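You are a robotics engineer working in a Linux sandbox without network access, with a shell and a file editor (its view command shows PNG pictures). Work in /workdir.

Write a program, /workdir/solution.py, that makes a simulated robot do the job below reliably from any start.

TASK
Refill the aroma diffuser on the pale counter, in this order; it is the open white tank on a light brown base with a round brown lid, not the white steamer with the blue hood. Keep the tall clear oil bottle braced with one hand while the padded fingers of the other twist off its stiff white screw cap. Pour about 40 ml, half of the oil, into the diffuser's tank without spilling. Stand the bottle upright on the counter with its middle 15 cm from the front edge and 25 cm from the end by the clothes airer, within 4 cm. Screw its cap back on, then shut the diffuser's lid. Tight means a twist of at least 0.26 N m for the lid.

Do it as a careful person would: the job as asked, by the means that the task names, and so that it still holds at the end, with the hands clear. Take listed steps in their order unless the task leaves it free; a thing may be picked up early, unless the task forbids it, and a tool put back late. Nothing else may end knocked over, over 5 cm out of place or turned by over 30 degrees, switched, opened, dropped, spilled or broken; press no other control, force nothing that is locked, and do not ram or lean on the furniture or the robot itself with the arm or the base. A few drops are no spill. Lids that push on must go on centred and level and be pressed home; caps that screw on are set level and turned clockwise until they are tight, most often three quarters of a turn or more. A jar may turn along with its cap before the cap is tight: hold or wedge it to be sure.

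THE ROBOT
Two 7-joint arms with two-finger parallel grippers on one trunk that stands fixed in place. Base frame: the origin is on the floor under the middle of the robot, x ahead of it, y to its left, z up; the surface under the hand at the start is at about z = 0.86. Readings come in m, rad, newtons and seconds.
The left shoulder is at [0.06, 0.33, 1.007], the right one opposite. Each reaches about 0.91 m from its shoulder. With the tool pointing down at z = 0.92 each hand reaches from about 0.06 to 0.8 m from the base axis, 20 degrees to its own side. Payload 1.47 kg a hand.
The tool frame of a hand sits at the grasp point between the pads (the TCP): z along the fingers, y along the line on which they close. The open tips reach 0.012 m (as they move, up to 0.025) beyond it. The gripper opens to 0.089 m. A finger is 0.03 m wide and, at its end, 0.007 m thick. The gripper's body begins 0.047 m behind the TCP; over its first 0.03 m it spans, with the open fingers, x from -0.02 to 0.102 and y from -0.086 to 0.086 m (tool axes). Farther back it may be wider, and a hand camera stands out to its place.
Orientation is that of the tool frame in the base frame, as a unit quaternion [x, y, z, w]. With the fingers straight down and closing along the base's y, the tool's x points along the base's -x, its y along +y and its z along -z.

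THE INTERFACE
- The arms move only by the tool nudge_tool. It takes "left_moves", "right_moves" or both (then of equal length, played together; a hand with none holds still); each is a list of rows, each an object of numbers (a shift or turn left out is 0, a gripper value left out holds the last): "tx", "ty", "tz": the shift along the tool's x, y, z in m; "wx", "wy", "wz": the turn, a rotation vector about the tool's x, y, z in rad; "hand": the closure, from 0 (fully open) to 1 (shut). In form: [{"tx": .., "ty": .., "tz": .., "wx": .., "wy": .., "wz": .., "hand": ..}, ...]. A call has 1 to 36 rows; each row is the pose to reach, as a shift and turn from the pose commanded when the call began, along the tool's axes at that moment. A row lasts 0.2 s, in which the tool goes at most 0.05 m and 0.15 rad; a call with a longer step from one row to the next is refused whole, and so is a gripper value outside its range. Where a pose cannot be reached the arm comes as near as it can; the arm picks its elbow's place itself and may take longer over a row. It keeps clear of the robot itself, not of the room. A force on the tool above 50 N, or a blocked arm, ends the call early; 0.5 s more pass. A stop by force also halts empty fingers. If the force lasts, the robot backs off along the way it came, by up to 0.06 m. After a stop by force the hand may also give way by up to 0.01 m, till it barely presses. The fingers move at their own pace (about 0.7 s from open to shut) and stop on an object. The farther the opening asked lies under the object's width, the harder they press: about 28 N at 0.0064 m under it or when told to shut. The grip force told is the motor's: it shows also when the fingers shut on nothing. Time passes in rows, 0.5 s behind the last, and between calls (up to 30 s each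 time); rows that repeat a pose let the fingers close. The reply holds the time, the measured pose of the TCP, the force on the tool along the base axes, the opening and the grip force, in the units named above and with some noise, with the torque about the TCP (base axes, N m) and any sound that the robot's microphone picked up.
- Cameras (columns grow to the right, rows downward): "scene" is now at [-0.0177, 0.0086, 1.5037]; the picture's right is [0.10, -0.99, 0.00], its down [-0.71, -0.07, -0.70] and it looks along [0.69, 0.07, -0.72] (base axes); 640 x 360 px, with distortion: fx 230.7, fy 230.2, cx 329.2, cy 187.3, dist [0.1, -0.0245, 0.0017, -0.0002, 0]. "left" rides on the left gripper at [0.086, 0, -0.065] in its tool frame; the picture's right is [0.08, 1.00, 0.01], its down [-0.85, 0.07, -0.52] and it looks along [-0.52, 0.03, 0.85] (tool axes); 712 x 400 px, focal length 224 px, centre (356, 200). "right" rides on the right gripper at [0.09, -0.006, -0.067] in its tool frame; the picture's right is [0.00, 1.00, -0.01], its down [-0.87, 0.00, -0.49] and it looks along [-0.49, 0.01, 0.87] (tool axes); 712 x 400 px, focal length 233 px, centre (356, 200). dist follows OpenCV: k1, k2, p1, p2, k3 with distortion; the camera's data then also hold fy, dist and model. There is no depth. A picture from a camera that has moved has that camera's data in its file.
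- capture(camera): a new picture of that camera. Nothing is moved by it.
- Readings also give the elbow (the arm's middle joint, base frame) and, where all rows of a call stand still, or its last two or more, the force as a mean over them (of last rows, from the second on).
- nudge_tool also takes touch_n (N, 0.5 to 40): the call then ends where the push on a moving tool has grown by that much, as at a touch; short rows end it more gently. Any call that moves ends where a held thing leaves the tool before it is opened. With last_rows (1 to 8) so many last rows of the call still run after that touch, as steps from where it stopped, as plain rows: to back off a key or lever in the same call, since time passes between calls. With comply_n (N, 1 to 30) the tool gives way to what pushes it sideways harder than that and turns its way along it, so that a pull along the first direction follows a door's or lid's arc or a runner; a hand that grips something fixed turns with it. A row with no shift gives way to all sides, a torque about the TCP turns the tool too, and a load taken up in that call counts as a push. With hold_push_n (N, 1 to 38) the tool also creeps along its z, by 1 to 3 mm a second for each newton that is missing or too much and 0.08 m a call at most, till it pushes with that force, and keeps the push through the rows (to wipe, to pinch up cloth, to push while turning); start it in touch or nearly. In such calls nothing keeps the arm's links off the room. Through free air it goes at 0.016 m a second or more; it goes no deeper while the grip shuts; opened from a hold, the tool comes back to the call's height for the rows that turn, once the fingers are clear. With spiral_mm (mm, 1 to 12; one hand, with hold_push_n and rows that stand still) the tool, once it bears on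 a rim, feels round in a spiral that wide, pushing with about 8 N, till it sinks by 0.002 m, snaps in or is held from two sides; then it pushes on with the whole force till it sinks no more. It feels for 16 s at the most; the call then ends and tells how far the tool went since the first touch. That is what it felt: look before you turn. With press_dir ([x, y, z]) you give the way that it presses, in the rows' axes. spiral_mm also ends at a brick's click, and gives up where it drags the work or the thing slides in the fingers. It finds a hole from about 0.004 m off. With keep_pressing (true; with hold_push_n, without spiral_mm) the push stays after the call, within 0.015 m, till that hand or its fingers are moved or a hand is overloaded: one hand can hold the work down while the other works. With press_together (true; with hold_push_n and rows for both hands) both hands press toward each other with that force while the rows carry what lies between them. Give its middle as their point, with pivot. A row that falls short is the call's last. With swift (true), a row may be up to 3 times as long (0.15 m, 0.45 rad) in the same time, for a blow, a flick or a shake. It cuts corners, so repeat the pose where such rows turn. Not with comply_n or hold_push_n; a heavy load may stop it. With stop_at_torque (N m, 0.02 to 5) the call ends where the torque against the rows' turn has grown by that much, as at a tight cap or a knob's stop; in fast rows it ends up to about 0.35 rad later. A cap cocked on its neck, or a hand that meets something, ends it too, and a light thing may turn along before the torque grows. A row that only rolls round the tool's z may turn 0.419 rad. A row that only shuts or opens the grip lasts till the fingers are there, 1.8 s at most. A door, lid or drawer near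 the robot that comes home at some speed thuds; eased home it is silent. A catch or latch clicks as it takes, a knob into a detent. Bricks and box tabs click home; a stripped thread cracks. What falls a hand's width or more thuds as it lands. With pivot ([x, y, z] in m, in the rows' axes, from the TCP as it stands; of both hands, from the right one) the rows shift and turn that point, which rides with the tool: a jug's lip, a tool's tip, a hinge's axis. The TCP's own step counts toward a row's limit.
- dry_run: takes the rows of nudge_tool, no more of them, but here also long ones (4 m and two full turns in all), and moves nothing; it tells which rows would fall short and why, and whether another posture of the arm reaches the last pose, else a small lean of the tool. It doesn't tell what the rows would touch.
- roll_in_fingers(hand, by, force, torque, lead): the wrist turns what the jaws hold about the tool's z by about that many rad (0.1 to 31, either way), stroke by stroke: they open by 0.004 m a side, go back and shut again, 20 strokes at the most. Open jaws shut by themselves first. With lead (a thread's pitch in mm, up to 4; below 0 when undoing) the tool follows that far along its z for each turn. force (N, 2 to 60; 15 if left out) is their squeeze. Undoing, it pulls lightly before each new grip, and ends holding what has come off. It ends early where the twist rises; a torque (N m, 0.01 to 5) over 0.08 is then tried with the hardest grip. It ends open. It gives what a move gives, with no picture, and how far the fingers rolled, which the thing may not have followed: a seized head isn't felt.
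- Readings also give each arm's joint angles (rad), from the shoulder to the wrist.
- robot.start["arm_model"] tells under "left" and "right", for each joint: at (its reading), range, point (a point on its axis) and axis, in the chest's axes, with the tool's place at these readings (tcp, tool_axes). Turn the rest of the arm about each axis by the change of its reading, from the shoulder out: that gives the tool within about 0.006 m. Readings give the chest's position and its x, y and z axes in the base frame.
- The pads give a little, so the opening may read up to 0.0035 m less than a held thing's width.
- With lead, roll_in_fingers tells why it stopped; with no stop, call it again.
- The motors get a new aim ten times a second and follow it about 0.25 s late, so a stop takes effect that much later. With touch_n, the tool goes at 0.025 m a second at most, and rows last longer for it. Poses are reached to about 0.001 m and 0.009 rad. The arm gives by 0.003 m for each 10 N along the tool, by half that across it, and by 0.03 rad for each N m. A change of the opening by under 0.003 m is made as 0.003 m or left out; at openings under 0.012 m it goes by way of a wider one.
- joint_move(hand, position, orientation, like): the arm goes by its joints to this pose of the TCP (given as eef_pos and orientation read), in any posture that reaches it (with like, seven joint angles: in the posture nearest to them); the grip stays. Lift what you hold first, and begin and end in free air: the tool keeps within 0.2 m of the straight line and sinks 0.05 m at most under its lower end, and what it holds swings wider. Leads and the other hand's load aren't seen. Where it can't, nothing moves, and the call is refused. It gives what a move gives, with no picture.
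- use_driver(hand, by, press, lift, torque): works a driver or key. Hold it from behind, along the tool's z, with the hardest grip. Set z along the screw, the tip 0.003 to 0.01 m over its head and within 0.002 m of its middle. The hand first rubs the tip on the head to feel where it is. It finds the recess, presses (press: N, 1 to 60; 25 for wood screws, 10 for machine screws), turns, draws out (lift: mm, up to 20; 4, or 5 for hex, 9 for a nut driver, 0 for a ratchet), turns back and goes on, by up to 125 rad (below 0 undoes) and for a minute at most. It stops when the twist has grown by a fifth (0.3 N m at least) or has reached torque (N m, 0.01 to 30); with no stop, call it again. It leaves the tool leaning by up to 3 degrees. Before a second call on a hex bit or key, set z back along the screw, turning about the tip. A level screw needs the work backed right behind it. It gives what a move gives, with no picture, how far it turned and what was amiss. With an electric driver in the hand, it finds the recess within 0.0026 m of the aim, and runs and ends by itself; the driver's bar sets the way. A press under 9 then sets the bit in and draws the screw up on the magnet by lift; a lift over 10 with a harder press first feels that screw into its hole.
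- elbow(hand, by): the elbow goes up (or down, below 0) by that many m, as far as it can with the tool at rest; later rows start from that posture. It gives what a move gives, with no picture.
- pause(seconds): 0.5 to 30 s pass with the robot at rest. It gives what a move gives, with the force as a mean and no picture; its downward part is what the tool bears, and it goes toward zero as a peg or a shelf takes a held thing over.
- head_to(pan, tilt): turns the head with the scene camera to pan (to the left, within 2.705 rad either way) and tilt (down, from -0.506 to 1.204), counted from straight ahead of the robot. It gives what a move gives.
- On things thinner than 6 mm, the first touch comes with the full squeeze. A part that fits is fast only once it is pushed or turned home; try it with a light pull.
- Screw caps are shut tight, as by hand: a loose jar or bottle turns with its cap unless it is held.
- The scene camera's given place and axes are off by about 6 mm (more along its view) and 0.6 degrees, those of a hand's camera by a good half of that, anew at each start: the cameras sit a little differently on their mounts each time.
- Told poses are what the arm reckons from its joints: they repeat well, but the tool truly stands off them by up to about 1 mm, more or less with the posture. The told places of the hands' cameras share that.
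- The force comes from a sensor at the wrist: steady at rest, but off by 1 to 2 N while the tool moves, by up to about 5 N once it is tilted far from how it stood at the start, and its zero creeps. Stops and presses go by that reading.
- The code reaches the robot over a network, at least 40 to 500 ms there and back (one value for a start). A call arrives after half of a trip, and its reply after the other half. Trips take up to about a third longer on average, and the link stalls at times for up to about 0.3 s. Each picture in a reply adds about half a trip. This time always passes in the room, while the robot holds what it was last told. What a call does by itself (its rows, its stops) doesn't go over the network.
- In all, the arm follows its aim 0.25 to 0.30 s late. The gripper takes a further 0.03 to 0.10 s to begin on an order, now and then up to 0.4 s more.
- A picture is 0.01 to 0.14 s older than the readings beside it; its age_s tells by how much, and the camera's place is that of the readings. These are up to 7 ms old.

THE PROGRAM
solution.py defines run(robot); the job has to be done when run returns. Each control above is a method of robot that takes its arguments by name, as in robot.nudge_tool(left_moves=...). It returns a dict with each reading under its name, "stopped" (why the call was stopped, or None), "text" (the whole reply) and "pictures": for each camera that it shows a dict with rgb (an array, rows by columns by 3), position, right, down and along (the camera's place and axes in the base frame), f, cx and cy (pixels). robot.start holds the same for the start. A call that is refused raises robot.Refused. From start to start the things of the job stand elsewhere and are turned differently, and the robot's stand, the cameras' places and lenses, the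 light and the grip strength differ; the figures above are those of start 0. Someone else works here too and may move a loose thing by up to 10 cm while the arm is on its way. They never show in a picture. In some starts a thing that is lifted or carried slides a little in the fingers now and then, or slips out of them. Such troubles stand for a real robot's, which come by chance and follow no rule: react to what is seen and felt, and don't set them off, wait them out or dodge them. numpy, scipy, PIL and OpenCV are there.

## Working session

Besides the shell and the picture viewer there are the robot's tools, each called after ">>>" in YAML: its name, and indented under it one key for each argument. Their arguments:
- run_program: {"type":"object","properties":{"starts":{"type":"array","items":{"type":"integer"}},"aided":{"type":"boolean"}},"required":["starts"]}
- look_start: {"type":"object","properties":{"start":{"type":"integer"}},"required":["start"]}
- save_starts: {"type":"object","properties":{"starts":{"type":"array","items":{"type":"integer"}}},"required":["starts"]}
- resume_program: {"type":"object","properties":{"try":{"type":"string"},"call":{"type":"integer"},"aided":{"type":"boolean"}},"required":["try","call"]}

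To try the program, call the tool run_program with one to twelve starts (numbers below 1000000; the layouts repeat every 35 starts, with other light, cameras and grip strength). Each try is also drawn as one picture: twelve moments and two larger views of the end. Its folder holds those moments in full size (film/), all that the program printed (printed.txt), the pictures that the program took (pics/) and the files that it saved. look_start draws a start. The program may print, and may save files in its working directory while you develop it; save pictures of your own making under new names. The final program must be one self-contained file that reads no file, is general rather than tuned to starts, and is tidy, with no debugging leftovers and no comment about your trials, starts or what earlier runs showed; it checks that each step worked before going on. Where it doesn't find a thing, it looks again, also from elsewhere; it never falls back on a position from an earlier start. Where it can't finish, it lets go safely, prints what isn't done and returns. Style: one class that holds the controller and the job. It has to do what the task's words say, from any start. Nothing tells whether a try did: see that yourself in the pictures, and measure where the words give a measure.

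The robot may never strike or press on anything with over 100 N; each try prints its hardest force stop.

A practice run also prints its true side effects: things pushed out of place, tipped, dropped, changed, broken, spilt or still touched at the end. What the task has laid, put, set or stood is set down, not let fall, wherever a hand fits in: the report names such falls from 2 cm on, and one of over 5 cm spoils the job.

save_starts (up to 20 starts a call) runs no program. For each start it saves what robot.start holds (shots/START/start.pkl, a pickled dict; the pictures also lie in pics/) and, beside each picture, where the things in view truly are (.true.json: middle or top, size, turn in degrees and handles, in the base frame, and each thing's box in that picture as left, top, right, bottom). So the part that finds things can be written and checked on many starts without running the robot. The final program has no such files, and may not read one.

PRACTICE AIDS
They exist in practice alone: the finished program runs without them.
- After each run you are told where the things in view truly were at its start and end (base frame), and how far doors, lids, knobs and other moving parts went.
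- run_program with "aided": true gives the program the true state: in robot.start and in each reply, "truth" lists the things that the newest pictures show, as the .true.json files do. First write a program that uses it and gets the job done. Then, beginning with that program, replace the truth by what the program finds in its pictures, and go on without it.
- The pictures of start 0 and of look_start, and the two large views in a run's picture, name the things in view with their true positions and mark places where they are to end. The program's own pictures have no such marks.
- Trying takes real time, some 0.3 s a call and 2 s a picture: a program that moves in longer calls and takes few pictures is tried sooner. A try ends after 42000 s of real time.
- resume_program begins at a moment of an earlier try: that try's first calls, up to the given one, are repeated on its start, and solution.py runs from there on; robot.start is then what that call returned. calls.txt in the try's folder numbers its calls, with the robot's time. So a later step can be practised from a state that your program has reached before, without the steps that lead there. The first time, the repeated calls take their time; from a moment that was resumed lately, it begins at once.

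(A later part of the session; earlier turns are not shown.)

>>> run_program:
  starts: [2101,2104,2107,2110,2113,2116,2119,2122,2125,2128,2131,2134]

```text
start 2101: the program ran to its end; ended at 648 s after 320 calls; force stops 0; side effects: none; picture: runs/029_start2101/film.png
truly, at the start (base frame, m): diffuser oil bottle middle [0.499, -0.003, 0.975], turned 111.0 degrees; aroma diffuser middle [0.628, -0.089, 0.926], turned -82.0 degrees; grooming counter middle [0.55, -1.029, 0.851], turned 90.0 degrees; aroma diffuser hood middle [0.711, -0.078, 1.039], turned to 95.0 degrees (shut 0.0, open 95.0); lid middle [0.499, -0.003, 1.07], turned 111.0 degrees; face steamer hood middle [0.611, -0.249, 1.039], turned to -0.0 degrees (shut 0.0, open 95.0); comb middle [0.479, 0.272, 0.87], turned -49.0 degrees; white hand cream pump bottle pump middle [0.721, 0.242, 1.036], slid to -0.0 (shut 0.0, open 0.014); aroma diffuser switch middle [0.56, -0.106, 0.894], slid to 0.0 (shut 0.0, open 0.014); nail polish bottle middle [0.355, -0.369, 0.904], turned -77.0 degrees; face steamer switch middle [0.542, -0.257, 0.894], slid to 0.0 (shut 0.0, open 0.014)
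truly, at the end (base frame, m): diffuser oil bottle middle [0.39, 0.12, 0.975], turned 91.0 degrees; aroma diffuser middle [0.629, -0.095, 0.926], turned -79.0 degrees; grooming counter middle [0.55, -1.029, 0.851], turned 90.0 degrees; aroma diffuser hood middle [0.629, -0.096, 1.007], turned to -0.0 degrees (shut 0.0, open 95.0); lid middle [0.39, 0.12, 1.07], turned 80.0 degrees; face steamer hood middle [0.614, -0.25, 1.039], turned to -0.0 degrees (shut 0.0, open 95.0); comb middle [0.479, 0.272, 0.87], turned -49.0 degrees; nail polish bottle middle [0.355, -0.369, 0.904], turned -77.0 degrees; face steamer switch middle [0.545, -0.259, 0.894], slid to 0.0003 (shut 0.0, open 0.014); white hand cream pump bottle pump middle [0.721, 0.242, 1.036], slid to -0.0 (shut 0.0, open 0.014); face steamer middle [0.614, -0.25, 0.926], turned -89.0 degrees; nail tip holder middle [0.438, -0.441, 0.877], turned -91.0 degrees; aroma diffuser switch middle [0.563, -0.116, 0.894], slid to 0.0 (shut 0.0, open 0.014); hand cream pump bottle middle [0.727, 0.244, 0.939], turned -69.0 degrees; nail tip holder middle [0.371, -0.479, 0.877], turned -82.0 degrees; nail lamp timer button middle [0.551, -0.579, 0.958], slid to -0.0 (shut 0.0, open 0.003)
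truly, parts that move: aroma diffuser hood turns from 0 (shut) to 95 (open) degrees: 95 at the start, -0 to 95 on the way, -0 at the end; face steamer hood turns from 0 (shut) to 95 (open) degrees: -0 at the start, -0 to -0 on the way, -0 at the end; white hand cream pump bottle pump slides from 0 (shut) to 14 (open) mm: -0 at the start, -0 to -0 on the way, -0 at the end; aroma diffuser switch slides from 0 (shut) to 14 (open) mm: 0 at the start, 0 to 0 on the way, 0 at the end; face steamer switch slides from 0 (shut) to 14 (open) mm: 0 at the start, 0 to 0.3 on the way, 0.3 at the end; nail lamp timer button slides from 0 (shut) to 3 (open) mm: -0 at the start, -0 to -0 on the way, -0 at the end; wax warmer dial turns from 0 (shut) to 120 (open) degrees: 0 at the start, 0 to 0 on the way, 0 at the end
Done; about 40 ml of oil are left in the bottle.

start 2104: the program ran to its end; ended at 242 s after 106 calls; force stops 0; side effects: none; picture: runs/029_start2104/film.png
truly, at the start (base frame, m): diffuser oil bottle middle [0.461, -0.026, 0.968], turned 128.0 degrees; aroma diffuser middle [0.61, 0.123, 0.919], turned 161.0 degrees; grooming counter middle [0.569, -0.971, 0.844], turned 94.0 degrees; aroma diffuser hood middle [0.583, 0.044, 1.032], turned to 95.0 degrees (shut 0.0, open 95.0); lid middle [0.461, -0.026, 1.063], turned 128.0 degrees; white hand cream pump bottle pump middle [0.645, 0.311, 1.029], slid to -0.0 (shut 0.0, open 0.014); face steamer hood middle [0.571, -0.188, 1.032], turned to -0.0 degrees (shut 0.0, open 95.0); comb middle [0.443, 0.315, 0.864], turned 127.0 degrees; hand cream pump bottle middle [0.649, 0.306, 0.933], turned -147.0 degrees
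truly, at the end (base frame, m): diffuser oil bottle middle [0.325, 0.164, 0.968], turned 98.0 degrees; aroma diffuser middle [0.61, 0.123, 0.919], turned 161.0 degrees; grooming counter middle [0.569, -0.971, 0.844], turned 94.0 degrees; aroma diffuser hood middle [0.61, 0.124, 1.001], turned to -0.0 degrees (shut 0.0, open 95.0); lid middle [0.325, 0.164, 1.063], turned -176.0 degrees; face steamer hood middle [0.571, -0.188, 1.032], turned to -0.0 degrees (shut 0.0, open 95.0); comb middle [0.443, 0.315, 0.864], turned 127.0 degrees; face steamer switch middle [0.503, -0.201, 0.888], slid to 0.0 (shut 0.0, open 0.014); nail polish bottle middle [0.317, -0.339, 0.898], turned -144.0 degrees; white hand cream pump bottle pump middle [0.645, 0.311, 1.029], slid to -0.0 (shut 0.0, open 0.014); nail tip holder middle [0.413, -0.379, 0.871], turned -80.0 degrees; face steamer middle [0.571, -0.188, 0.919], turned -86.0 degrees; hand cream pump bottle middle [0.649, 0.306, 0.933], turned -147.0 degrees; nail tip holder middle [0.349, -0.436, 0.871], turned -78.0 degrees; aroma diffuser switch middle [0.625, 0.191, 0.888], slid to 0.0 (shut 0.0, open 0.014); nail lamp middle [0.572, -0.469, 0.906], turned -86.0 degrees
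truly, parts that move: aroma diffuser hood turns from 0 (shut) to 95 (open) degrees: 95 at the start, -0 to 95 on the way, -0 at the end; white hand cream pump bottle pump slides from 0 (shut) to 14 (open) mm: -0 at the start, -0 to -0 on the way, -0 at the end; face steamer hood turns from 0 (shut) to 95 (open) degrees: -0 at the start, -0 to -0 on the way, -0 at the end; face steamer switch slides from 0 (shut) to 14 (open) mm: 0 at the start, 0 to 0 on the way, 0 at the end; nail lamp timer button slides from 0 (shut) to 3 (open) mm: -0 at the start, -0 to -0 on the way, -0 at the end; aroma diffuser switch slides from 0 (shut) to 14 (open) mm: 0 at the start, 0 to 0 on the way, 0 at the end
Done; about 43 ml of oil are left in the bottle.

start 2107: the program ran to its end; ended at 308 s after 130 calls; force stops 0; side effects: none; picture: runs/029_start2107/film.png
truly, at the start (base frame, m): diffuser oil bottle middle [0.531, -0.103, 0.964], turned 40.0 degrees; aroma diffuser middle [0.737, -0.095, 0.915], turned 29.0 degrees; grooming counter middle [0.557, -1.039, 0.84], turned 89.0 degrees; aroma diffuser hood middle [0.699, -0.025, 1.03], turned to 90.1 degrees (shut 0.0, open 95.0); lid middle [0.531, -0.103, 1.059], turned 40.0 degrees; comb middle [0.555, 0.242, 0.86], turned 131.0 degrees; white hand cream pump bottle pump middle [0.746, 0.22, 1.025], slid to -0.0 (shut 0.0, open 0.014)
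truly, at the end (base frame, m): diffuser oil bottle middle [0.413, 0.101, 0.964], turned 1.0 degrees; aroma diffuser middle [0.737, -0.094, 0.915], turned 29.0 degrees; grooming counter middle [0.557, -1.039, 0.84], turned 89.0 degrees; aroma diffuser hood middle [0.737, -0.095, 0.997], turned to -0.0 degrees (shut 0.0, open 95.0); lid middle [0.413, 0.101, 1.059], turned 126.0 degrees; face steamer hood middle [0.627, -0.26, 1.028], turned to -0.0 degrees (shut 0.0, open 95.0); comb middle [0.555, 0.242, 0.86], turned 131.0 degrees; face steamer switch middle [0.558, -0.267, 0.884], slid to 0.0 (shut 0.0, open 0.014); nail polish bottle middle [0.367, -0.386, 0.894], turned -153.0 degrees; white hand cream pump bottle pump middle [0.746, 0.22, 1.025], slid to -0.0 (shut 0.0, open 0.014); face steamer middle [0.627, -0.26, 0.915], turned -91.0 degrees; nail tip holder middle [0.384, -0.487, 0.867], turned -83.0 degrees; hand cream pump bottle middle [0.752, 0.22, 0.929], turned -94.0 degrees; nail tip holder middle [0.464, -0.529, 0.867], turned -111.0 degrees; nail lamp timer button middle [0.563, -0.589, 0.947], slid to -0.0 (shut 0.0, open 0.003); nail lamp middle [0.603, -0.54, 0.902], turned -91.0 degrees
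truly, parts that move: aroma diffuser hood turns from 0 (shut) to 95 (open) degrees: 90.1 at the start, -0 to 90.1 on the way, -0 at the end; white hand cream pump bottle pump slides from 0 (shut) to 14 (open) mm: -0 at the start, -0 to -0 on the way, -0 at the end; face steamer hood turns from 0 (shut) to 95 (open) degrees: -0 at the start, -0 to -0 on the way, -0 at the end; face steamer switch slides from 0 (shut) to 14 (open) mm: 0 at the start, 0 to 0 on the way, 0 at the end; nail lamp timer button slides from 0 (shut) to 3 (open) mm: -0 at the start, -0 to -0 on the way, -0 at the end
Done; about 39 ml of oil are left in the bottle.

start 2110: the program ran to its end; ended at 219 s after 92 calls; force stops 0; side effects: none; picture: runs/029_start2110/film.png
truly, at the start (base frame, m): diffuser oil bottle middle [0.508, -0.048, 0.964], turned 126.0 degrees; aroma diffuser middle [0.642, 0.082, 0.915], turned -177.0 degrees; grooming counter middle [0.666, -1.013, 0.84], turned 95.0 degrees; aroma diffuser hood middle [0.646, -0.002, 1.027], turned to 95.0 degrees (shut 0.0, open 95.0); lid middle [0.508, -0.048, 1.059], turned -173.0 degrees; face steamer hood middle [0.658, -0.23, 1.028], turned to -0.0 degrees (shut 0.0, open 95.0); comb middle [0.445, 0.285, 0.859], turned 156.0 degrees; face steamer switch middle [0.59, -0.244, 0.883], slid to 0.0 (shut 0.0, open 0.014); nail polish bottle middle [0.392, -0.385, 0.893], turned -62.0 degrees; aroma diffuser switch middle [0.63, 0.15, 0.883], slid to 0.0 (shut 0.0, open 0.014); white hand cream pump bottle pump middle [0.74, 0.265, 1.024], slid to -0.0 (shut 0.0, open 0.014)
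truly, at the end (base frame, m): diffuser oil bottle middle [0.411, 0.111, 0.964], turned 91.0 degrees; aroma diffuser middle [0.642, 0.082, 0.915], turned -177.0 degrees; grooming counter middle [0.666, -1.013, 0.84], turned 95.0 degrees; aroma diffuser hood middle [0.642, 0.082, 0.996], turned to -0.0 degrees (shut 0.0, open 95.0); lid middle [0.411, 0.111, 1.059], turned 96.0 degrees; face steamer hood middle [0.658, -0.23, 1.028], turned to -0.0 degrees (shut 0.0, open 95.0); comb middle [0.445, 0.285, 0.859], turned 156.0 degrees; face steamer switch middle [0.59, -0.244, 0.883], slid to 0.0 (shut 0.0, open 0.014); nail polish bottle middle [0.392, -0.385, 0.893], turned -62.0 degrees; white hand cream pump bottle pump middle [0.74, 0.265, 1.024], slid to -0.0 (shut 0.0, open 0.014); face steamer middle [0.658, -0.23, 0.915], turned -85.0 degrees; nail tip holder middle [0.528, -0.448, 0.866], turned -107.0 degrees; nail tip holder middle [0.439, -0.48, 0.866], turned -77.0 degrees; hand cream pump bottle middle [0.746, 0.266, 0.928], turned -74.0 degrees; nail lamp timer button middle [0.627, -0.564, 0.947], slid to -0.0 (shut 0.0, open 0.003); nail lamp middle [0.662, -0.511, 0.901], turned -85.0 degrees
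truly, parts that move: aroma diffuser hood turns from 0 (shut) to 95 (open) degrees: 95 at the start, -0 to 95 on the way, -0 at the end; face steamer hood turns from 0 (shut) to 95 (open) degrees: -0 at the start, -0 to -0 on the way, -0 at the end; face steamer switch slides from 0 (shut) to 14 (open) mm: 0 at the start, 0 to 0 on the way, 0 at the end; aroma diffuser switch slides from 0 (shut) to 14 (open) mm: 0 at the start, 0 to 0 on the way, 0 at the end; white hand cream pump bottle pump slides from 0 (shut) to 14 (open) mm: -0 at the start, -0 to -0 on the way, -0 at the end; nail lamp timer button slides from 0 (shut) to 3 (open) mm: -0 at the start, -0 to -0 on the way, -0 at the end
Done; about 38 ml of oil are left in the bottle.

start 2113: the program ran to its end; ended at 265 s after 119 calls; force stops 0; side effects: none; picture: runs/029_start2113/film.png
truly, at the start (base frame, m): diffuser oil bottle middle [0.428, -0.159, 0.959], turned 54.0 degrees; aroma diffuser middle [0.612, -0.034, 0.91], turned -88.0 degrees; grooming counter middle [0.4, -1.105, 0.835], turned 84.0 degrees; aroma diffuser hood middle [0.692, -0.031, 1.024], turned to 91.4 degrees (shut 0.0, open 95.0); lid middle [0.428, -0.159, 1.054], turned 54.0 degrees; face steamer hood middle [0.537, -0.335, 1.023], turned to -0.0 degrees (shut 0.0, open 95.0); comb middle [0.412, 0.186, 0.854], turned -156.0 degrees; aroma diffuser switch middle [0.544, -0.044, 0.878], slid to 0.0 (shut 0.0, open 0.014)
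truly, at the end (base frame, m): diffuser oil bottle middle [0.354, 0.045, 0.959], turned 98.0 degrees; aroma diffuser middle [0.612, -0.034, 0.91], turned -88.0 degrees; grooming counter middle [0.4, -1.105, 0.835], turned 84.0 degrees; aroma diffuser hood middle [0.612, -0.034, 0.991], turned to -0.0 degrees (shut 0.0, open 95.0); lid middle [0.354, 0.045, 1.054], turned -177.0 degrees; face steamer hood middle [0.537, -0.335, 1.023], turned to -0.0 degrees (shut 0.0, open 95.0); comb middle [0.412, 0.186, 0.854], turned -156.0 degrees; nail polish bottle middle [0.258, -0.433, 0.888], turned -67.0 degrees; face steamer switch middle [0.468, -0.336, 0.878], slid to 0.0 (shut 0.0, open 0.014); aroma diffuser switch middle [0.544, -0.044, 0.878], slid to 0.0 (shut 0.0, open 0.014); white hand cream pump bottle pump middle [0.709, 0.141, 1.02], slid to -0.0 (shut 0.0, open 0.014); nail tip holder middle [0.334, -0.489, 0.861], turned -94.0 degrees; face steamer middle [0.538, -0.335, 0.91], turned -96.0 degrees; nail tip holder middle [0.276, -0.54, 0.861], turned -88.0 degrees; hand cream pump bottle middle [0.713, 0.136, 0.923], turned -141.0 degrees; nail lamp middle [0.49, -0.612, 0.896], turned -96.0 degrees
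truly, parts that move: aroma diffuser hood turns from 0 (shut) to 95 (open) degrees: 91.4 at the start, -0 to 91.5 on the way, -0 at the end; face steamer hood turns from 0 (shut) to 95 (open) degrees: -0 at the start, -0 to -0 on the way, -0 at the end; aroma diffuser switch slides from 0 (shut) to 14 (open) mm: 0 at the start, 0 to 0 on the way, 0 at the end; face steamer switch slides from 0 (shut) to 14 (open) mm: 0 at the start, 0 to 0 on the way, 0 at the end; nail lamp timer button slides from 0 (shut) to 3 (open) mm: -0 at the start, -0 to -0 on the way, -0 at the end; white hand cream pump bottle pump slides from 0 (shut) to 14 (open) mm: -0 at the start, -0 to -0 on the way, -0 at the end
Done; about 37 ml of oil are left in the bottle.

start 2116: the program ran to its end; ended at 262 s after 107 calls; force stops 0; side effects: none; picture: runs/029_start2116/film.png
truly, at the start (base frame, m): diffuser oil bottle middle [0.464, -0.046, 0.964], turned 158.0 degrees; aroma diffuser middle [0.661, 0.019, 0.915], turned -79.0 degrees; grooming counter middle [0.498, -1.082, 0.84], turned 89.0 degrees; aroma diffuser hood middle [0.741, 0.035, 1.029], turned to 92.9 degrees (shut 0.0, open 95.0); lid middle [0.464, -0.046, 1.059], turned 158.0 degrees; white hand cream pump bottle pump middle [0.683, 0.186, 1.025], slid to -0.0 (shut 0.0, open 0.014); comb middle [0.44, 0.21, 0.86], turned 130.0 degrees; face steamer hood middle [0.568, -0.303, 1.028], turned to -0.0 degrees (shut 0.0, open 95.0); aroma diffuser switch middle [0.595, -0.002, 0.884], slid to 0.0 (shut 0.0, open 0.014)
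truly, at the end (base frame, m): diffuser oil bottle middle [0.355, 0.06, 0.964], turned -179.0 degrees; aroma diffuser middle [0.661, 0.019, 0.915], turned -79.0 degrees; grooming counter middle [0.498, -1.082, 0.84], turned 89.0 degrees; aroma diffuser hood middle [0.66, 0.019, 0.997], turned to -0.0 degrees (shut 0.0, open 95.0); lid middle [0.355, 0.06, 1.059], turned -87.0 degrees; face steamer hood middle [0.568, -0.303, 1.028], turned to -0.0 degrees (shut 0.0, open 95.0); comb middle [0.44, 0.21, 0.86], turned 130.0 degrees; nail polish bottle middle [0.294, -0.412, 0.894], turned -87.0 degrees; face steamer switch middle [0.499, -0.31, 0.884], slid to 0.0 (shut 0.0, open 0.014); white hand cream pump bottle pump middle [0.683, 0.186, 1.025], slid to -0.0 (shut 0.0, open 0.014); face steamer middle [0.569, -0.303, 0.915], turned -91.0 degrees; aroma diffuser switch middle [0.595, -0.002, 0.884], slid to 0.0 (shut 0.0, open 0.014); nail tip holder middle [0.401, -0.509, 0.867], turned -110.0 degrees; hand cream pump bottle middle [0.689, 0.185, 0.929], turned -94.0 degrees; nail tip holder middle [0.326, -0.53, 0.867], turned -83.0 degrees; nail lamp middle [0.545, -0.583, 0.902], turned -91.0 degrees
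truly, parts that move: aroma diffuser hood turns from 0 (shut) to 95 (open) degrees: 92.9 at the start, -0 to 93 on the way, -0 at the end; white hand cream pump bottle pump slides from 0 (shut) to 14 (open) mm: -0 at the start, -0 to -0 on the way, -0 at the end; face steamer hood turns from 0 (shut) to 95 (open) degrees: -0 at the start, -0 to -0 on the way, -0 at the end; aroma diffuser switch slides from 0 (shut) to 14 (open) mm: 0 at the start, 0 to 0 on the way, 0 at the end; face steamer switch slides from 0 (shut) to 14 (open) mm: 0 at the start, 0 to 0 on the way, 0 at the end; nail lamp timer button slides from 0 (shut) to 3 (open) mm: -0 at the start, -0 to -0 on the way, -0 at the end
Done; about 38 ml of oil are left in the bottle.

start 2119: the program ran to its end; ended at 244 s after 93 calls; force stops 0; side effects: none; picture: runs/029_start2119/film.png
truly, at the start (base frame, m): diffuser oil bottle middle [0.474, -0.098, 0.974], turned -73.0 degrees; aroma diffuser middle [0.65, -0.109, 0.925], turned -119.0 degrees; grooming counter middle [0.393, -1.095, 0.85], turned 83.0 degrees; aroma diffuser hood middle [0.723, -0.15, 1.038], turned to 95.0 degrees (shut 0.0, open 95.0); lid middle [0.474, -0.098, 1.069], turned -73.0 degrees; face steamer hood middle [0.546, -0.328, 1.038], turned to -0.0 degrees (shut 0.0, open 95.0)
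truly, at the end (base frame, m): diffuser oil bottle middle [0.371, 0.067, 0.974], turned -83.0 degrees; aroma diffuser middle [0.65, -0.109, 0.925], turned -119.0 degrees; grooming counter middle [0.393, -1.095, 0.85], turned 83.0 degrees; aroma diffuser hood middle [0.65, -0.109, 1.007], turned to -0.0 degrees (shut 0.0, open 95.0); lid middle [0.371, 0.067, 1.07], turned 18.0 degrees; face steamer hood middle [0.546, -0.328, 1.038], turned to -0.0 degrees (shut 0.0, open 95.0); comb middle [0.508, 0.192, 0.87], turned 150.0 degrees; face steamer switch middle [0.477, -0.328, 0.894], slid to 0.0 (shut 0.0, open 0.014); nail polish bottle middle [0.267, -0.429, 0.904], turned -69.0 degrees; white hand cream pump bottle pump middle [0.732, 0.153, 1.035], slid to -0.0 (shut 0.0, open 0.014); face steamer middle [0.546, -0.328, 0.925], turned -97.0 degrees; nail tip holder middle [0.357, -0.522, 0.877], turned -55.0 degrees; nail tip holder middle [0.28, -0.527, 0.877], turned -89.0 degrees; aroma diffuser switch middle [0.586, -0.082, 0.894], slid to 0.0 (shut 0.0, open 0.014); hand cream pump bottle middle [0.736, 0.149, 0.939], turned -135.0 degrees; nail lamp timer button middle [0.447, -0.648, 0.958], slid to -0.0 (shut 0.0, open 0.003)
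truly, parts that move: aroma diffuser hood turns from 0 (shut) to 95 (open) degrees: 95 at the start, -0 to 95 on the way, -0 at the end; face steamer hood turns from 0 (shut) to 95 (open) degrees: -0 at the start, -0 to -0 on the way, -0 at the end; face steamer switch slides from 0 (shut) to 14 (open) mm: 0 at the start, 0 to 0 on the way, 0 at the end; nail lamp timer button slides from 0 (shut) to 3 (open) mm: -0 at the start, -0 to -0 on the way, -0 at the end; aroma diffuser switch slides from 0 (shut) to 14 (open) mm: 0 at the start, 0 to 0 on the way, 0 at the end; white hand cream pump bottle pump slides from 0 (shut) to 14 (open) mm: -0 at the start, -0 to -0 on the way, -0 at the end
Done; about 39 ml of oil are left in the bottle.

start 2122: the program ran to its end; ended at 215 s after 93 calls; force stops 0; side effects: none; picture: runs/029_start2122/film.png
truly, at the start (base frame, m): diffuser oil bottle middle [0.436, 0.026, 0.974], turned 0.0 degrees; aroma diffuser middle [0.624, -0.01, 0.925], turned -63.0 degrees; grooming counter middle [0.497, -1.017, 0.85], turned 90.0 degrees; aroma diffuser hood middle [0.698, 0.028, 1.038], turned to 95.0 degrees (shut 0.0, open 95.0); lid middle [0.436, 0.026, 1.069], turned 55.0 degrees; white hand cream pump bottle pump middle [0.659, 0.24, 1.035], slid to -0.0 (shut 0.0, open 0.014); comb middle [0.452, 0.264, 0.869], turned -159.0 degrees; face steamer hood middle [0.554, -0.237, 1.038], turned to -0.0 degrees (shut 0.0, open 95.0); hand cream pump bottle middle [0.665, 0.242, 0.938], turned -70.0 degrees; aroma diffuser switch middle [0.566, -0.048, 0.893], slid to 0.0 (shut 0.0, open 0.014)
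truly, at the end (base frame, m): diffuser oil bottle middle [0.334, 0.13, 0.974], turned 4.0 degrees; aroma diffuser middle [0.624, -0.01, 0.925], turned -63.0 degrees; grooming counter middle [0.497, -1.017, 0.85], turned 90.0 degrees; aroma diffuser hood middle [0.623, -0.01, 1.006], turned to -0.0 degrees (shut 0.0, open 95.0); lid middle [0.334, 0.13, 1.069], turned -34.0 degrees; face steamer hood middle [0.554, -0.237, 1.038], turned to -0.0 degrees (shut 0.0, open 95.0); comb middle [0.452, 0.264, 0.869], turned -159.0 degrees; nail polish bottle middle [0.293, -0.35, 0.903], turned -142.0 degrees; face steamer switch middle [0.486, -0.245, 0.893], slid to 0.0 (shut 0.0, open 0.014); white hand cream pump bottle pump middle [0.659, 0.24, 1.035], slid to -0.0 (shut 0.0, open 0.014); face steamer middle [0.554, -0.237, 0.925], turned -90.0 degrees; hand cream pump bottle middle [0.665, 0.242, 0.938], turned -70.0 degrees; nail tip holder middle [0.315, -0.468, 0.876], turned -82.0 degrees; nail tip holder middle [0.376, -0.523, 0.876], turned -101.0 degrees; aroma diffuser switch middle [0.566, -0.048, 0.893], slid to 0.0 (shut 0.0, open 0.014); nail lamp middle [0.535, -0.517, 0.911], turned -90.0 degrees
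truly, parts that move: aroma diffuser hood turns from 0 (shut) to 95 (open) degrees: 95 at the start, -0 to 95 on the way, -0 at the end; white hand cream pump bottle pump slides from 0 (shut) to 14 (open) mm: -0 at the start, -0 to -0 on the way, -0 at the end; face steamer hood turns from 0 (shut) to 95 (open) degrees: -0 at the start, -0 to -0 on the way, -0 at the end; aroma diffuser switch slides from 0 (shut) to 14 (open) mm: 0 at the start, 0 to 0 on the way, 0 at the end; face steamer switch slides from 0 (shut) to 14 (open) mm: 0 at the start, 0 to 0 on the way, 0 at the end; nail lamp timer button slides from 0 (shut) to 3 (open) mm: -0 at the start, -0 to -0 on the way, -0 at the end
Done; about 41 ml of oil are left in the bottle.

start 2125: the program ran to its end; ended at 256 s after 105 calls; force stops 0; side effects: none; picture: runs/029_start2125/film.png
truly, at the start (base frame, m): 
truly, at the end (base frame, m): 
truly, parts that move: aroma diffuser hood turns from 0 (shut) to 95 (open) degrees: 94.9 at the start, 94.9 to 95 on the way, 95 at the end; face steamer hood turns from 0 (shut) to 95 (open) degrees: -0 at the start, -0 to -0 on the way, -0 at the end; face steamer switch slides from 0 (shut) to 14 (open) mm: 0 at the start, 0 to 0 on the way, 0 at the end; aroma diffuser switch slides from 0 (shut) to 14 (open) mm: 0 at the start, 0 to 0 on the way, 0 at the end; white hand cream pump bottle pump slides from 0 (shut) to 14 (open) mm: -0 at the start, -0 to -0 on the way, -0 at the end
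Done; about 39 ml of oil are left in the bottle.

start 2128: the program ran to its end; ended at 241 s after 93 calls; force stops 0; side effects: none; picture: runs/029_start2128/film.png
truly, at the start (base frame, m): diffuser oil bottle middle [0.505, -0.065, 0.966], turned 8.0 degrees; aroma diffuser middle [0.696, 0.019, 0.917], turned -159.0 degrees; grooming counter middle [0.604, -1.096, 0.842], turned 94.0 degrees; aroma diffuser hood middle [0.726, -0.059, 1.03], turned to 95.0 degrees (shut 0.0, open 95.0); lid middle [0.505, -0.065, 1.062], turned 55.0 degrees
truly, at the end (base frame, m): diffuser oil bottle middle [0.373, 0.035, 0.966], turned 1.0 degrees; aroma diffuser middle [0.696, 0.019, 0.917], turned -159.0 degrees; grooming counter middle [0.604, -1.096, 0.842], turned 94.0 degrees; aroma diffuser hood middle [0.696, 0.02, 0.999], turned to -0.0 degrees (shut 0.0, open 95.0); lid middle [0.373, 0.035, 1.061], turned 155.0 degrees; face steamer hood middle [0.613, -0.314, 1.03], turned to -0.0 degrees (shut 0.0, open 95.0); comb middle [0.51, 0.167, 0.862], turned 133.0 degrees; nail polish bottle middle [0.35, -0.44, 0.896], turned -88.0 degrees; face steamer switch middle [0.545, -0.326, 0.886], slid to 0.0 (shut 0.0, open 0.014); white hand cream pump bottle pump middle [0.69, 0.194, 1.027], slid to -0.0 (shut 0.0, open 0.014); face steamer middle [0.614, -0.314, 0.917], turned -86.0 degrees; nail tip holder middle [0.467, -0.543, 0.869], turned -94.0 degrees; aroma diffuser switch middle [0.664, 0.081, 0.886], slid to 0.0 (shut 0.0, open 0.014); hand cream pump bottle middle [0.694, 0.19, 0.931], turned -134.0 degrees; nail tip holder middle [0.389, -0.559, 0.869], turned -78.0 degrees; nail lamp middle [0.612, -0.595, 0.904], turned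 -86.0 degrees
truly, parts that move: aroma diffuser hood turns from 0 (shut) to 95 (open) degrees: 95 at the start, -0 to 95 on the way, -0 at the end; face steamer hood turns from 0 (shut) to 95 (open) degrees: -0 at the start, -0 to -0 on the way, -0 at the end; face steamer switch slides from 0 (shut) to 14 (open) mm: 0 at the start, 0 to 0 on the way, 0 at the end; nail lamp timer button slides from 0 (shut) to 3 (open) mm: -0 at the start, -0 to -0 on the way, -0 at the end; white hand cream pump bottle pump slides from 0 (shut) to 14 (open) mm: -0 at the start, -0 to -0 on the way, -0 at the end; aroma diffuser switch slides from 0 (shut) to 14 (open) mm: 0 at the start, 0 to 0 on the way, 0 at the end
Done; about 40 ml of oil are left in the bottle.

start 2131: the program ran to its end; ended at 250 s after 101 calls; force stops 0; side effects: none; picture: runs/029_start2131/film.png
truly, at the start (base frame, m): diffuser oil bottle middle [0.484, -0.081, 0.973], turned 19.0 degrees; aroma diffuser middle [0.649, -0.057, 0.924], turned -122.0 degrees; grooming counter middle [0.488, -1.03, 0.849], turned 87.0 degrees; aroma diffuser hood middle [0.72, -0.101, 1.037], turned to 95.0 degrees (shut 0.0, open 95.0); lid middle [0.484, -0.081, 1.068], turned 19.0 degrees; day cream pump bottle middle [0.714, 0.127, 1.47], turned -108.0 degrees; face steamer hood middle [0.587, -0.254, 1.037], turned to -0.0 degrees (shut 0.0, open 95.0); face toner bottle middle [0.709, 0.205, 1.481], turned -98.0 degrees; comb middle [0.464, 0.288, 0.869], turned -164.0 degrees; nail polish bottle middle [0.304, -0.366, 0.903], turned -59.0 degrees; white hand cream pump bottle pump middle [0.741, 0.226, 1.034], slid to -0.0 (shut 0.0, open 0.014)
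truly, at the end (base frame, m): diffuser oil bottle middle [0.388, 0.118, 0.973], turned 1.0 degrees; aroma diffuser middle [0.649, -0.057, 0.924], turned -122.0 degrees; grooming counter middle [0.488, -1.03, 0.849], turned 87.0 degrees; aroma diffuser hood middle [0.648, -0.057, 1.006], turned to -0.0 degrees (shut 0.0, open 95.0); lid middle [0.388, 0.118, 1.068], turned 108.0 degrees; face steamer hood middle [0.587, -0.254, 1.037], turned to -0.0 degrees (shut 0.0, open 95.0); comb middle [0.464, 0.288, 0.869], turned -164.0 degrees; face steamer switch middle [0.518, -0.259, 0.893], slid to 0.0 (shut 0.0, open 0.014); nail polish bottle middle [0.304, -0.366, 0.903], turned -59.0 degrees; white hand cream pump bottle pump middle [0.741, 0.226, 1.034], slid to -0.0 (shut 0.0, open 0.014); face steamer middle [0.588, -0.254, 0.924], turned -93.0 degrees; nail tip holder middle [0.419, -0.476, 0.876], turned -119.0 degrees; nail tip holder middle [0.336, -0.472, 0.876], turned -85.0 degrees; aroma diffuser switch middle [0.586, -0.028, 0.893], slid to 0.0 (shut 0.0, open 0.014); hand cream pump bottle middle [0.747, 0.227, 0.938], turned -85.0 degrees; nail lamp timer button middle [0.511, -0.581, 0.957], slid to -0.0 (shut 0.0, open 0.003)
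truly, parts that move: aroma diffuser hood turns from 0 (shut) to 95 (open) degrees: 95 at the start, -0 to 95 on the way, -0 at the end; face steamer hood turns from 0 (shut) to 95 (open) degrees: -0 at the start, -0 to -0 on the way, -0 at the end; white hand cream pump bottle pump slides from 0 (shut) to 14 (open) mm: -0 at the start, -0 to -0 on the way, -0 at the end; face steamer switch slides from 0 (shut) to 14 (open) mm: 0 at the start, 0 to 0 on the way, 0 at the end; nail lamp timer button slides from 0 (shut) to 3 (open) mm: -0 at the start, -0 to -0 on the way, -0 at the end; aroma diffuser switch slides from 0 (shut) to 14 (open) mm: 0 at the start, 0 to 0 on the way, 0 at the end
Done; about 41 ml of oil are left in the bottle.

start 2134: the program ran to its end; ended at 223 s after 92 calls; force stops 0; side effects: none; picture: runs/029_start2134/film.png
truly, at the start (base frame, m): diffuser oil bottle middle [0.483, -0.016, 0.972], turned -63.0 degrees; aroma diffuser middle [0.783, 0.047, 0.923], turned 112.0 degrees; grooming counter middle [0.514, -1.023, 0.848], turned 88.0 degrees; aroma diffuser hood middle [0.705, 0.016, 1.036], turned to 95.0 degrees (shut 0.0, open 95.0); lid middle [0.483, -0.016, 1.068], turned 21.0 degrees; face steamer hood middle [0.603, -0.246, 1.036], turned to -0.0 degrees (shut 0.0, open 95.0)
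truly, at the end (base frame, m): diffuser oil bottle middle [0.399, 0.133, 0.972], turned -82.0 degrees; aroma diffuser middle [0.783, 0.047, 0.923], turned 112.0 degrees; grooming counter middle [0.514, -1.023, 0.848], turned 88.0 degrees; aroma diffuser hood middle [0.784, 0.047, 1.004], turned to -0.0 degrees (shut 0.0, open 95.0); lid middle [0.399, 0.133, 1.067], turned -69.0 degrees; face steamer hood middle [0.603, -0.246, 1.036], turned to -0.0 degrees (shut 0.0, open 95.0); comb middle [0.533, 0.194, 0.867], turned 111.0 degrees; face steamer switch middle [0.534, -0.251, 0.891], slid to 0.0 (shut 0.0, open 0.014); nail polish bottle middle [0.319, -0.367, 0.901], turned -81.0 degrees; white hand cream pump bottle pump middle [0.743, 0.237, 1.033], slid to -0.0 (shut 0.0, open 0.014); face steamer middle [0.603, -0.246, 0.923], turned -92.0 degrees; nail tip holder middle [0.429, -0.452, 0.874], turned -108.0 degrees; nail tip holder middle [0.354, -0.467, 0.874], turned -84.0 degrees; hand cream pump bottle middle [0.747, 0.233, 0.936], turned -138.0 degrees; nail lamp timer button middle [0.531, -0.573, 0.955], slid to -0.0 (shut 0.0, open 0.003); nail lamp middle [0.572, -0.525, 0.909], turned -92.0 degrees
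truly, parts that move: aroma diffuser hood turns from 0 (shut) to 95 (open) degrees: 95 at the start, -0 to 95 on the way, -0 at the end; face steamer hood turns from 0 (shut) to 95 (open) degrees: -0 at the start, -0 to -0 on the way, -0 at the end; face steamer switch slides from 0 (shut) to 14 (open) mm: 0 at the start, 0 to 0 on the way, 0 at the end; nail lamp timer button slides from 0 (shut) to 3 (open) mm: -0 at the start, -0 to -0 on the way, -0 at the end; white hand cream pump bottle pump slides from 0 (shut) to 14 (open) mm: -0 at the start, -0 to -0 on the way, -0 at the end
Done; about 36 ml of oil are left in the bottle.
```

View /workdir/runs/029_start2125/film.png

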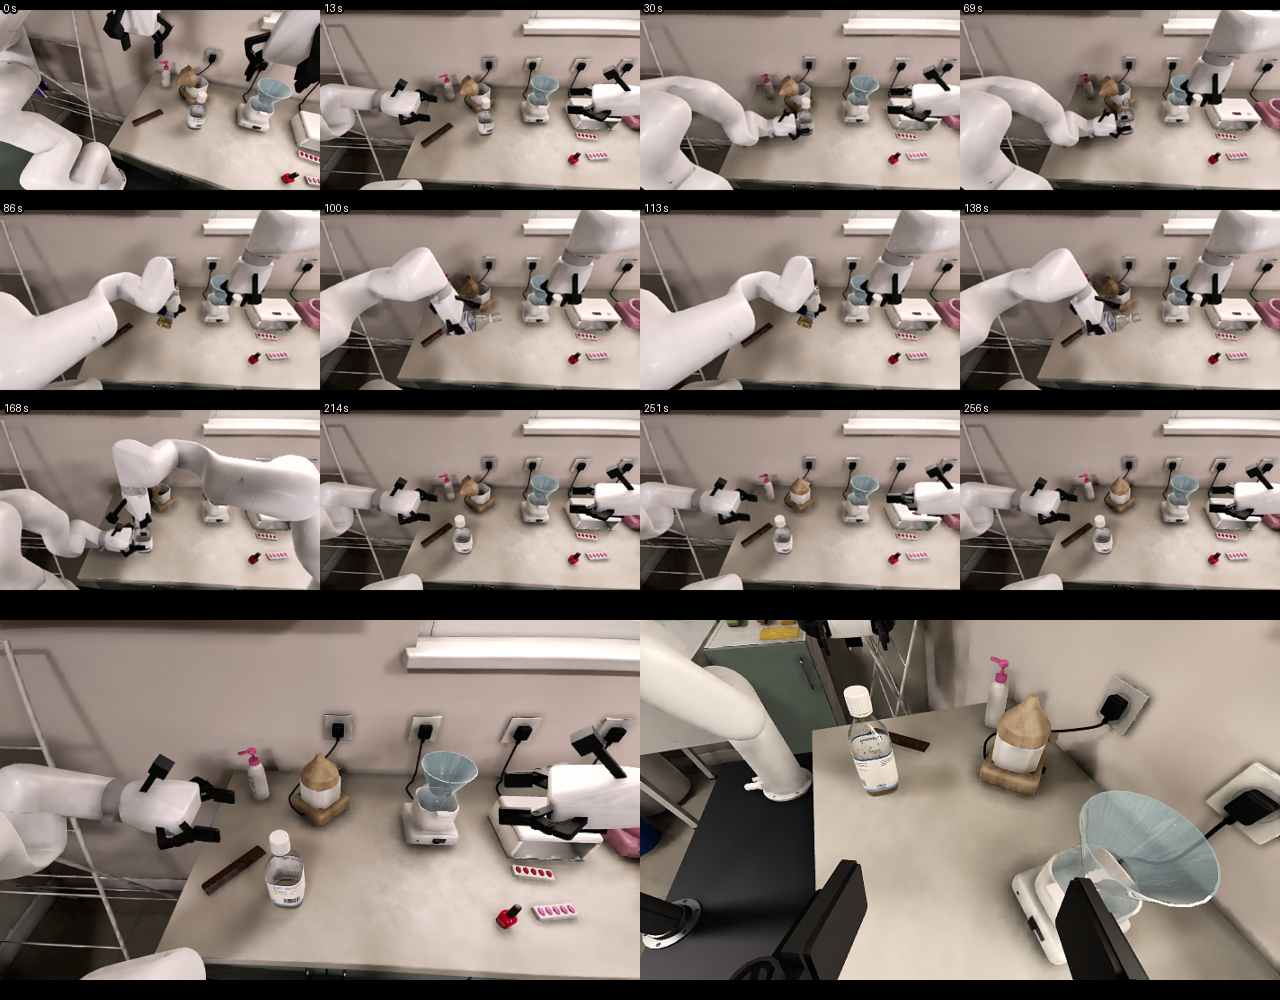

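View /workdir/runs/029_start2101/film.png

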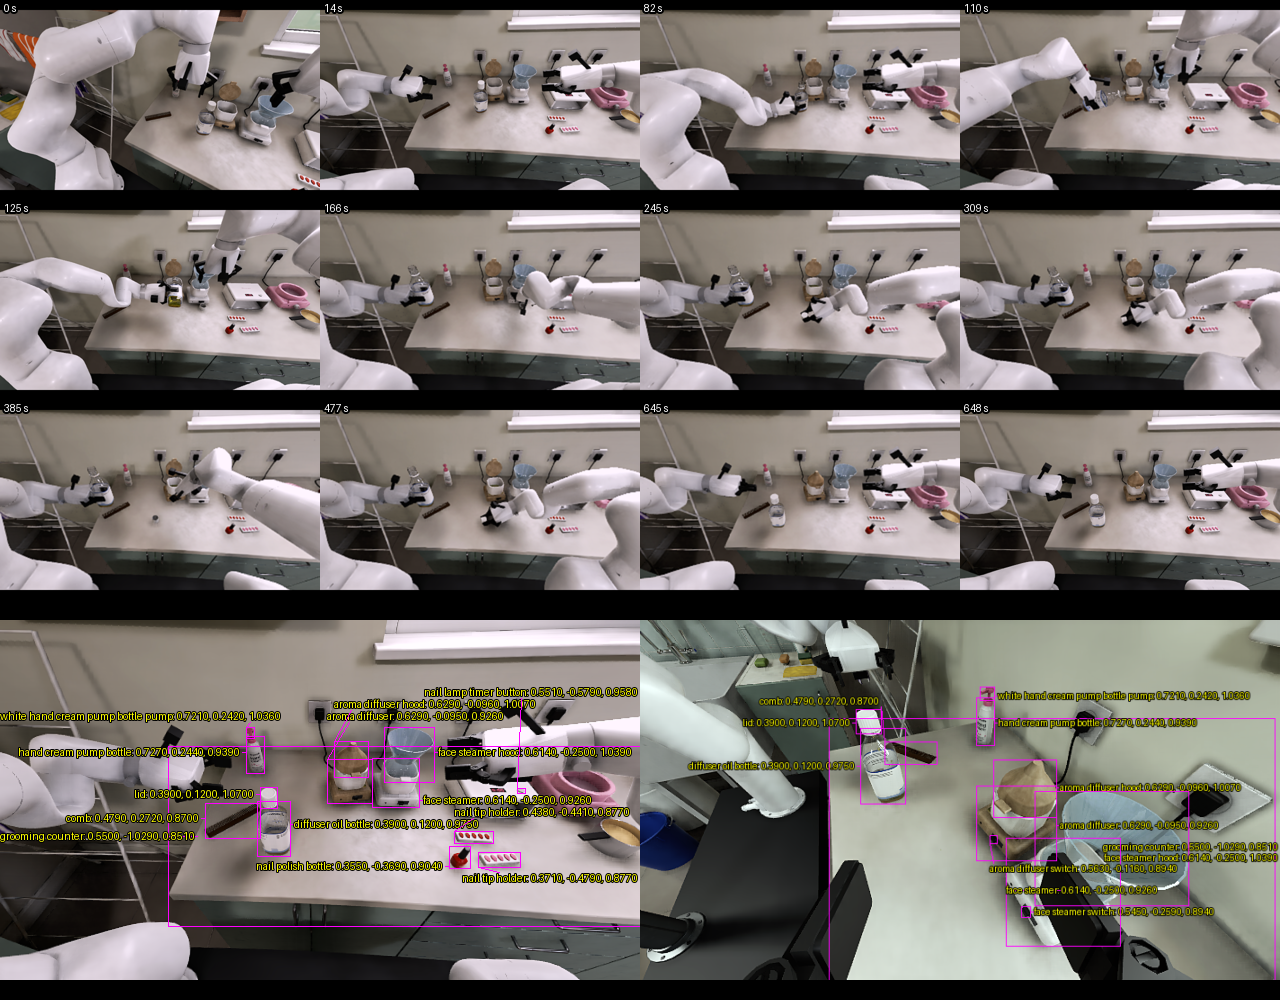

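```bash
cd /workdir; awk '{printf "%s:%s:%s ", $1, int($2), substr($4,1,3)}' runs/029_start2101/calls.txt; echo; ls runs/029_start2101/pics | grep png | tr '\n' ' '
```

```text
1:5:nud 2:9:nud 3:10:elb 4:12:hea 5:12:cap 6:12:cap 7:12:cap 8:13:cap 9:13:cap 10:13:cap 11:17:nud 12:17:cap 13:19:nud 14:19:cap 15:21:nud 16:21:cap 17:25:nud 18:27:nud 19:27:cap 20:32:nud 21:34:nud 22:35:nud 23:69:rol 24:70:nud 25:72:nud 26:75:nud 27:77:nud 28:82:nud 29:86:nud 30:88:nud 31:90:nud 32:92:nud 33:94:nud 34:98:nud 35:103:nud 36:105:nud 37:106:cap 38:110:nud 39:112:pau 40:112:cap 41:112:cap 42:113:elb 43:113:cap 44:113:cap 45:117:nud 46:118:cap 47:118:cap 48:118:cap 49:121:nud 50:121:cap 51:121:cap 52:122:cap 53:124:nud 54:124:cap 55:124:cap 56:124:cap 57:128:nud 58:131:pau 59:132:nud 60:139:nud 61:139:cap 62:140:nud 63:142:pau 64:142:cap 65:143:cap 66:143:cap 67:146:nud 68:147:nud 69:152:nud 70:152:cap 71:156:nud 72:156:cap 73:159:nud 74:160:cap 75:165:nud 76:165:cap 77:167:nud 78:169:nud 79:170:nud 80:177:nud 81:177:cap 82:181:nud 83:181:cap 84:183:nud 85:184:cap 86:186:nud 87:186:cap 88:190:nud 89:190:cap 90:194:nud 91:194:cap 92:200:nud 93:200:cap 94:202:nud 95:204:nud 96:206:nud 97:211:nud 98:212:elb 99:216:nud 100:217:nud 101:219:nud 102:222:nud 103:223:joi 104:224:nud 105:226:nud 106:226:cap 107:229:nud 108:229:cap 109:231:nud 110:231:cap 111:235:nud 112:235:cap 113:237:nud 114:239:nud 115:241:nud 116:244:nud 117:245:elb 118:249:nud 119:250:nud 120:252:nud 121:255:nud 122:256:joi 123:257:nud 124:260:nud 125:260:cap 126:262:nud 127:262:cap 128:264:nud 129:264:cap 130:266:nud 131:267:cap 132:269:nud 133:270:nud 134:272:nud 135:275:nud 136:275:cap 137:277:nud 138:278:nud 139:282:nud 140:282:cap 141:285:nud 142:285:cap 143:287:nud 144:287:cap 145:293:nud 146:293:cap 147:295:nud 148:297:nud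 149:299:nud 150:304:nud 151:305:elb 152:308:nud 153:310:nud 154:311:nud 155:315:nud 156:316:joi 157:317:nud 158:319:nud 159:319:cap 160:322:nud 161:322:cap 162:324:nud 163:324:cap 164:329:nud 165:329:cap 166:332:nud 167:334:nud 168:336:nud 169:342:nud 170:343:elb 171:347:nud 172:348:nud 173:350:nud 174:353:nud 175:354:joi 176:355:nud 177:358:nud 178:358:cap 179:360:nud 180:360:cap 181:362:nud 182:362:cap 183:365:nud 184:365:cap 185:368:nud 186:370:nud 187:372:nud 188:374:nud 189:374:cap 190:376:nud 191:377:nud 192:380:nud 193:380:cap 194:383:nud 195:383:cap 196:385:nud 197:385:cap 198:388:nud 199:388:cap 200:391:nud 201:393:nud 202:395:nud 203:399:nud 204:401:elb 205:404:nud 206:406:nud 207:407:nud 208:411:nud 209:412:joi 210:413:nud 211:416:nud 212:416:cap 213:418:nud 214:418:cap 215:420:nud 216:420:cap 217:426:nud 218:426:cap 219:429:nud 220:431:nud 221:433:nud 222:439:nud 223:440:elb 224:444:nud 225:445:nud 226:447:nud 227:450:nud 228:451:joi 229:452:nud 230:455:nud 231:455:cap 232:457:nud 233:457:cap 234:459:nud 235:459:cap 236:462:nud 237:462:cap 238:465:nud 239:466:nud 240:468:nud 241:472:nud 242:473:elb 243:477:nud 244:478:nud 245:480:nud 246:483:nud 247:484:joi 248:485:nud 249:487:nud 250:487:cap 251:490:nud 252:490:cap 253:492:nud 254:492:cap 255:495:nud 256:496:cap 257:498:nud 258:500:nud 259:502:nud 260:505:nud 261:506:elb 262:510:nud 263:511:nud 264:513:nud 265:516:nud 266:517:joi 267:518:nud 268:520:nud 269:520:cap 270:523:nud 271:523:cap 272:525:nud 273:525:cap 274:527:nud 275:527:cap 276:530:nud 277:531:nud 278:533:nud 279:537:nud 280:541:nud 281:542:elb 282:545:nud 283:547:nud 284:548:nud 285:548:cap 286:553:nud 287:554:nud 288:557:nud 289:559:nud 290:561:nud 291:563:nud 292:567:nud 293:596:rol 294:598:nud 295:600:nud 296:603:nud 297:604:nud 298:607:nud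 299:610:nud 300:611:elb 301:611:cap 302:611:cap 303:611:cap 304:618:nud 305:618:cap 306:618:cap 307:620:nud 308:621:nud 309:627:nud 310:633:nud 311:637:nud 312:641:nud 313:644:nud 314:646:nud 315:646:cap 316:646:cap 317:646:cap 318:647:cap 319:647:cap 320:647:cap 
000_left.png 000_right.png 000_scene.png 007_scene.png 008_left.png 009_right.png 010_left.png 011_scene.png 012_right.png 014_left.png 017_left.png 019_left.png 023_left.png 048_left.png 052_left.png 053_left.png 055_scene.png 056_right.png 058_left.png 059_scene.png 060_right.png 062_left.png 063_scene.png 064_right.png 066_left.png 067_scene.png 068_right.png 074_left.png 078_left.png 079_left.png 080_left.png 085_right.png 087_right.png 089_right.png 092_right.png 098_right.png 100_right.png 102_right.png 104_right.png 107_right.png 109_right.png 111_right.png 126_right.png 129_right.png 131_right.png 133_right.png 148_right.png 150_right.png 152_right.png 154_right.png 160_left.png 164_right.png 166_right.png 168_right.png 171_right.png 185_right.png 187_right.png 189_right.png 192_right.png 206_right.png 208_right.png 210_right.png 213_right.png 218_left.png 222_right.png 224_right.png 227_right.png 229_right.png 243_right.png 245_right.png 247_right.png 249_right.png 264_right.png 266_right.png 268_right.png 270_right.png 284_right.png 286_right.png 288_right.png 290_right.png 304_right.png 306_right.png 308_right.png 310_right.png 321_left.png 339_scene.png 340_left.png 341_right.png 343_left.png 344_right.png 354_scene.png 355_left.png 356_right.png 357_left.png 358_scene.png 359_right.png 
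```

```bash
cd /workdir; python - <<'E'
import cv2,numpy as np
ns=[87,89,92,98,100,102,104,107,109,111,129,131,133,150,152,154,166,168,171,187,189,192,208,210,213,224,227,229,245,247,249,266,268,270,286,288,290,306,308,310]
T=[]
for n in ns:
    im=cv2.imread(f'runs/029_start2101/pics/{n:03d}_right.png')[60:340,216:496].copy(); im=cv2.resize(im,(240,240),interpolation=cv2.INTER_AREA); cv2.putText(im,str(n),(4,20),0,.7,(0,0,255),2); T.append(im)
cv2.imwrite('view/a.png',np.vstack([np.hstack(T[i:i+8]) for i in range(0,40,8)]))
E
cat runs/029_start2101/pics/133_right.json | head -c 900
```

```text
{"position": [0.3679, 0.0695, 0.9673], "right": [0.9419, 0.3324, 0.0481], "down": [0.1929, -0.6526, 0.7329], "along": [0.2749, -0.681, -0.6787], "f": 233.1, "cx": 356.0, "cy": 200.0, "age_s": 0.044}
```

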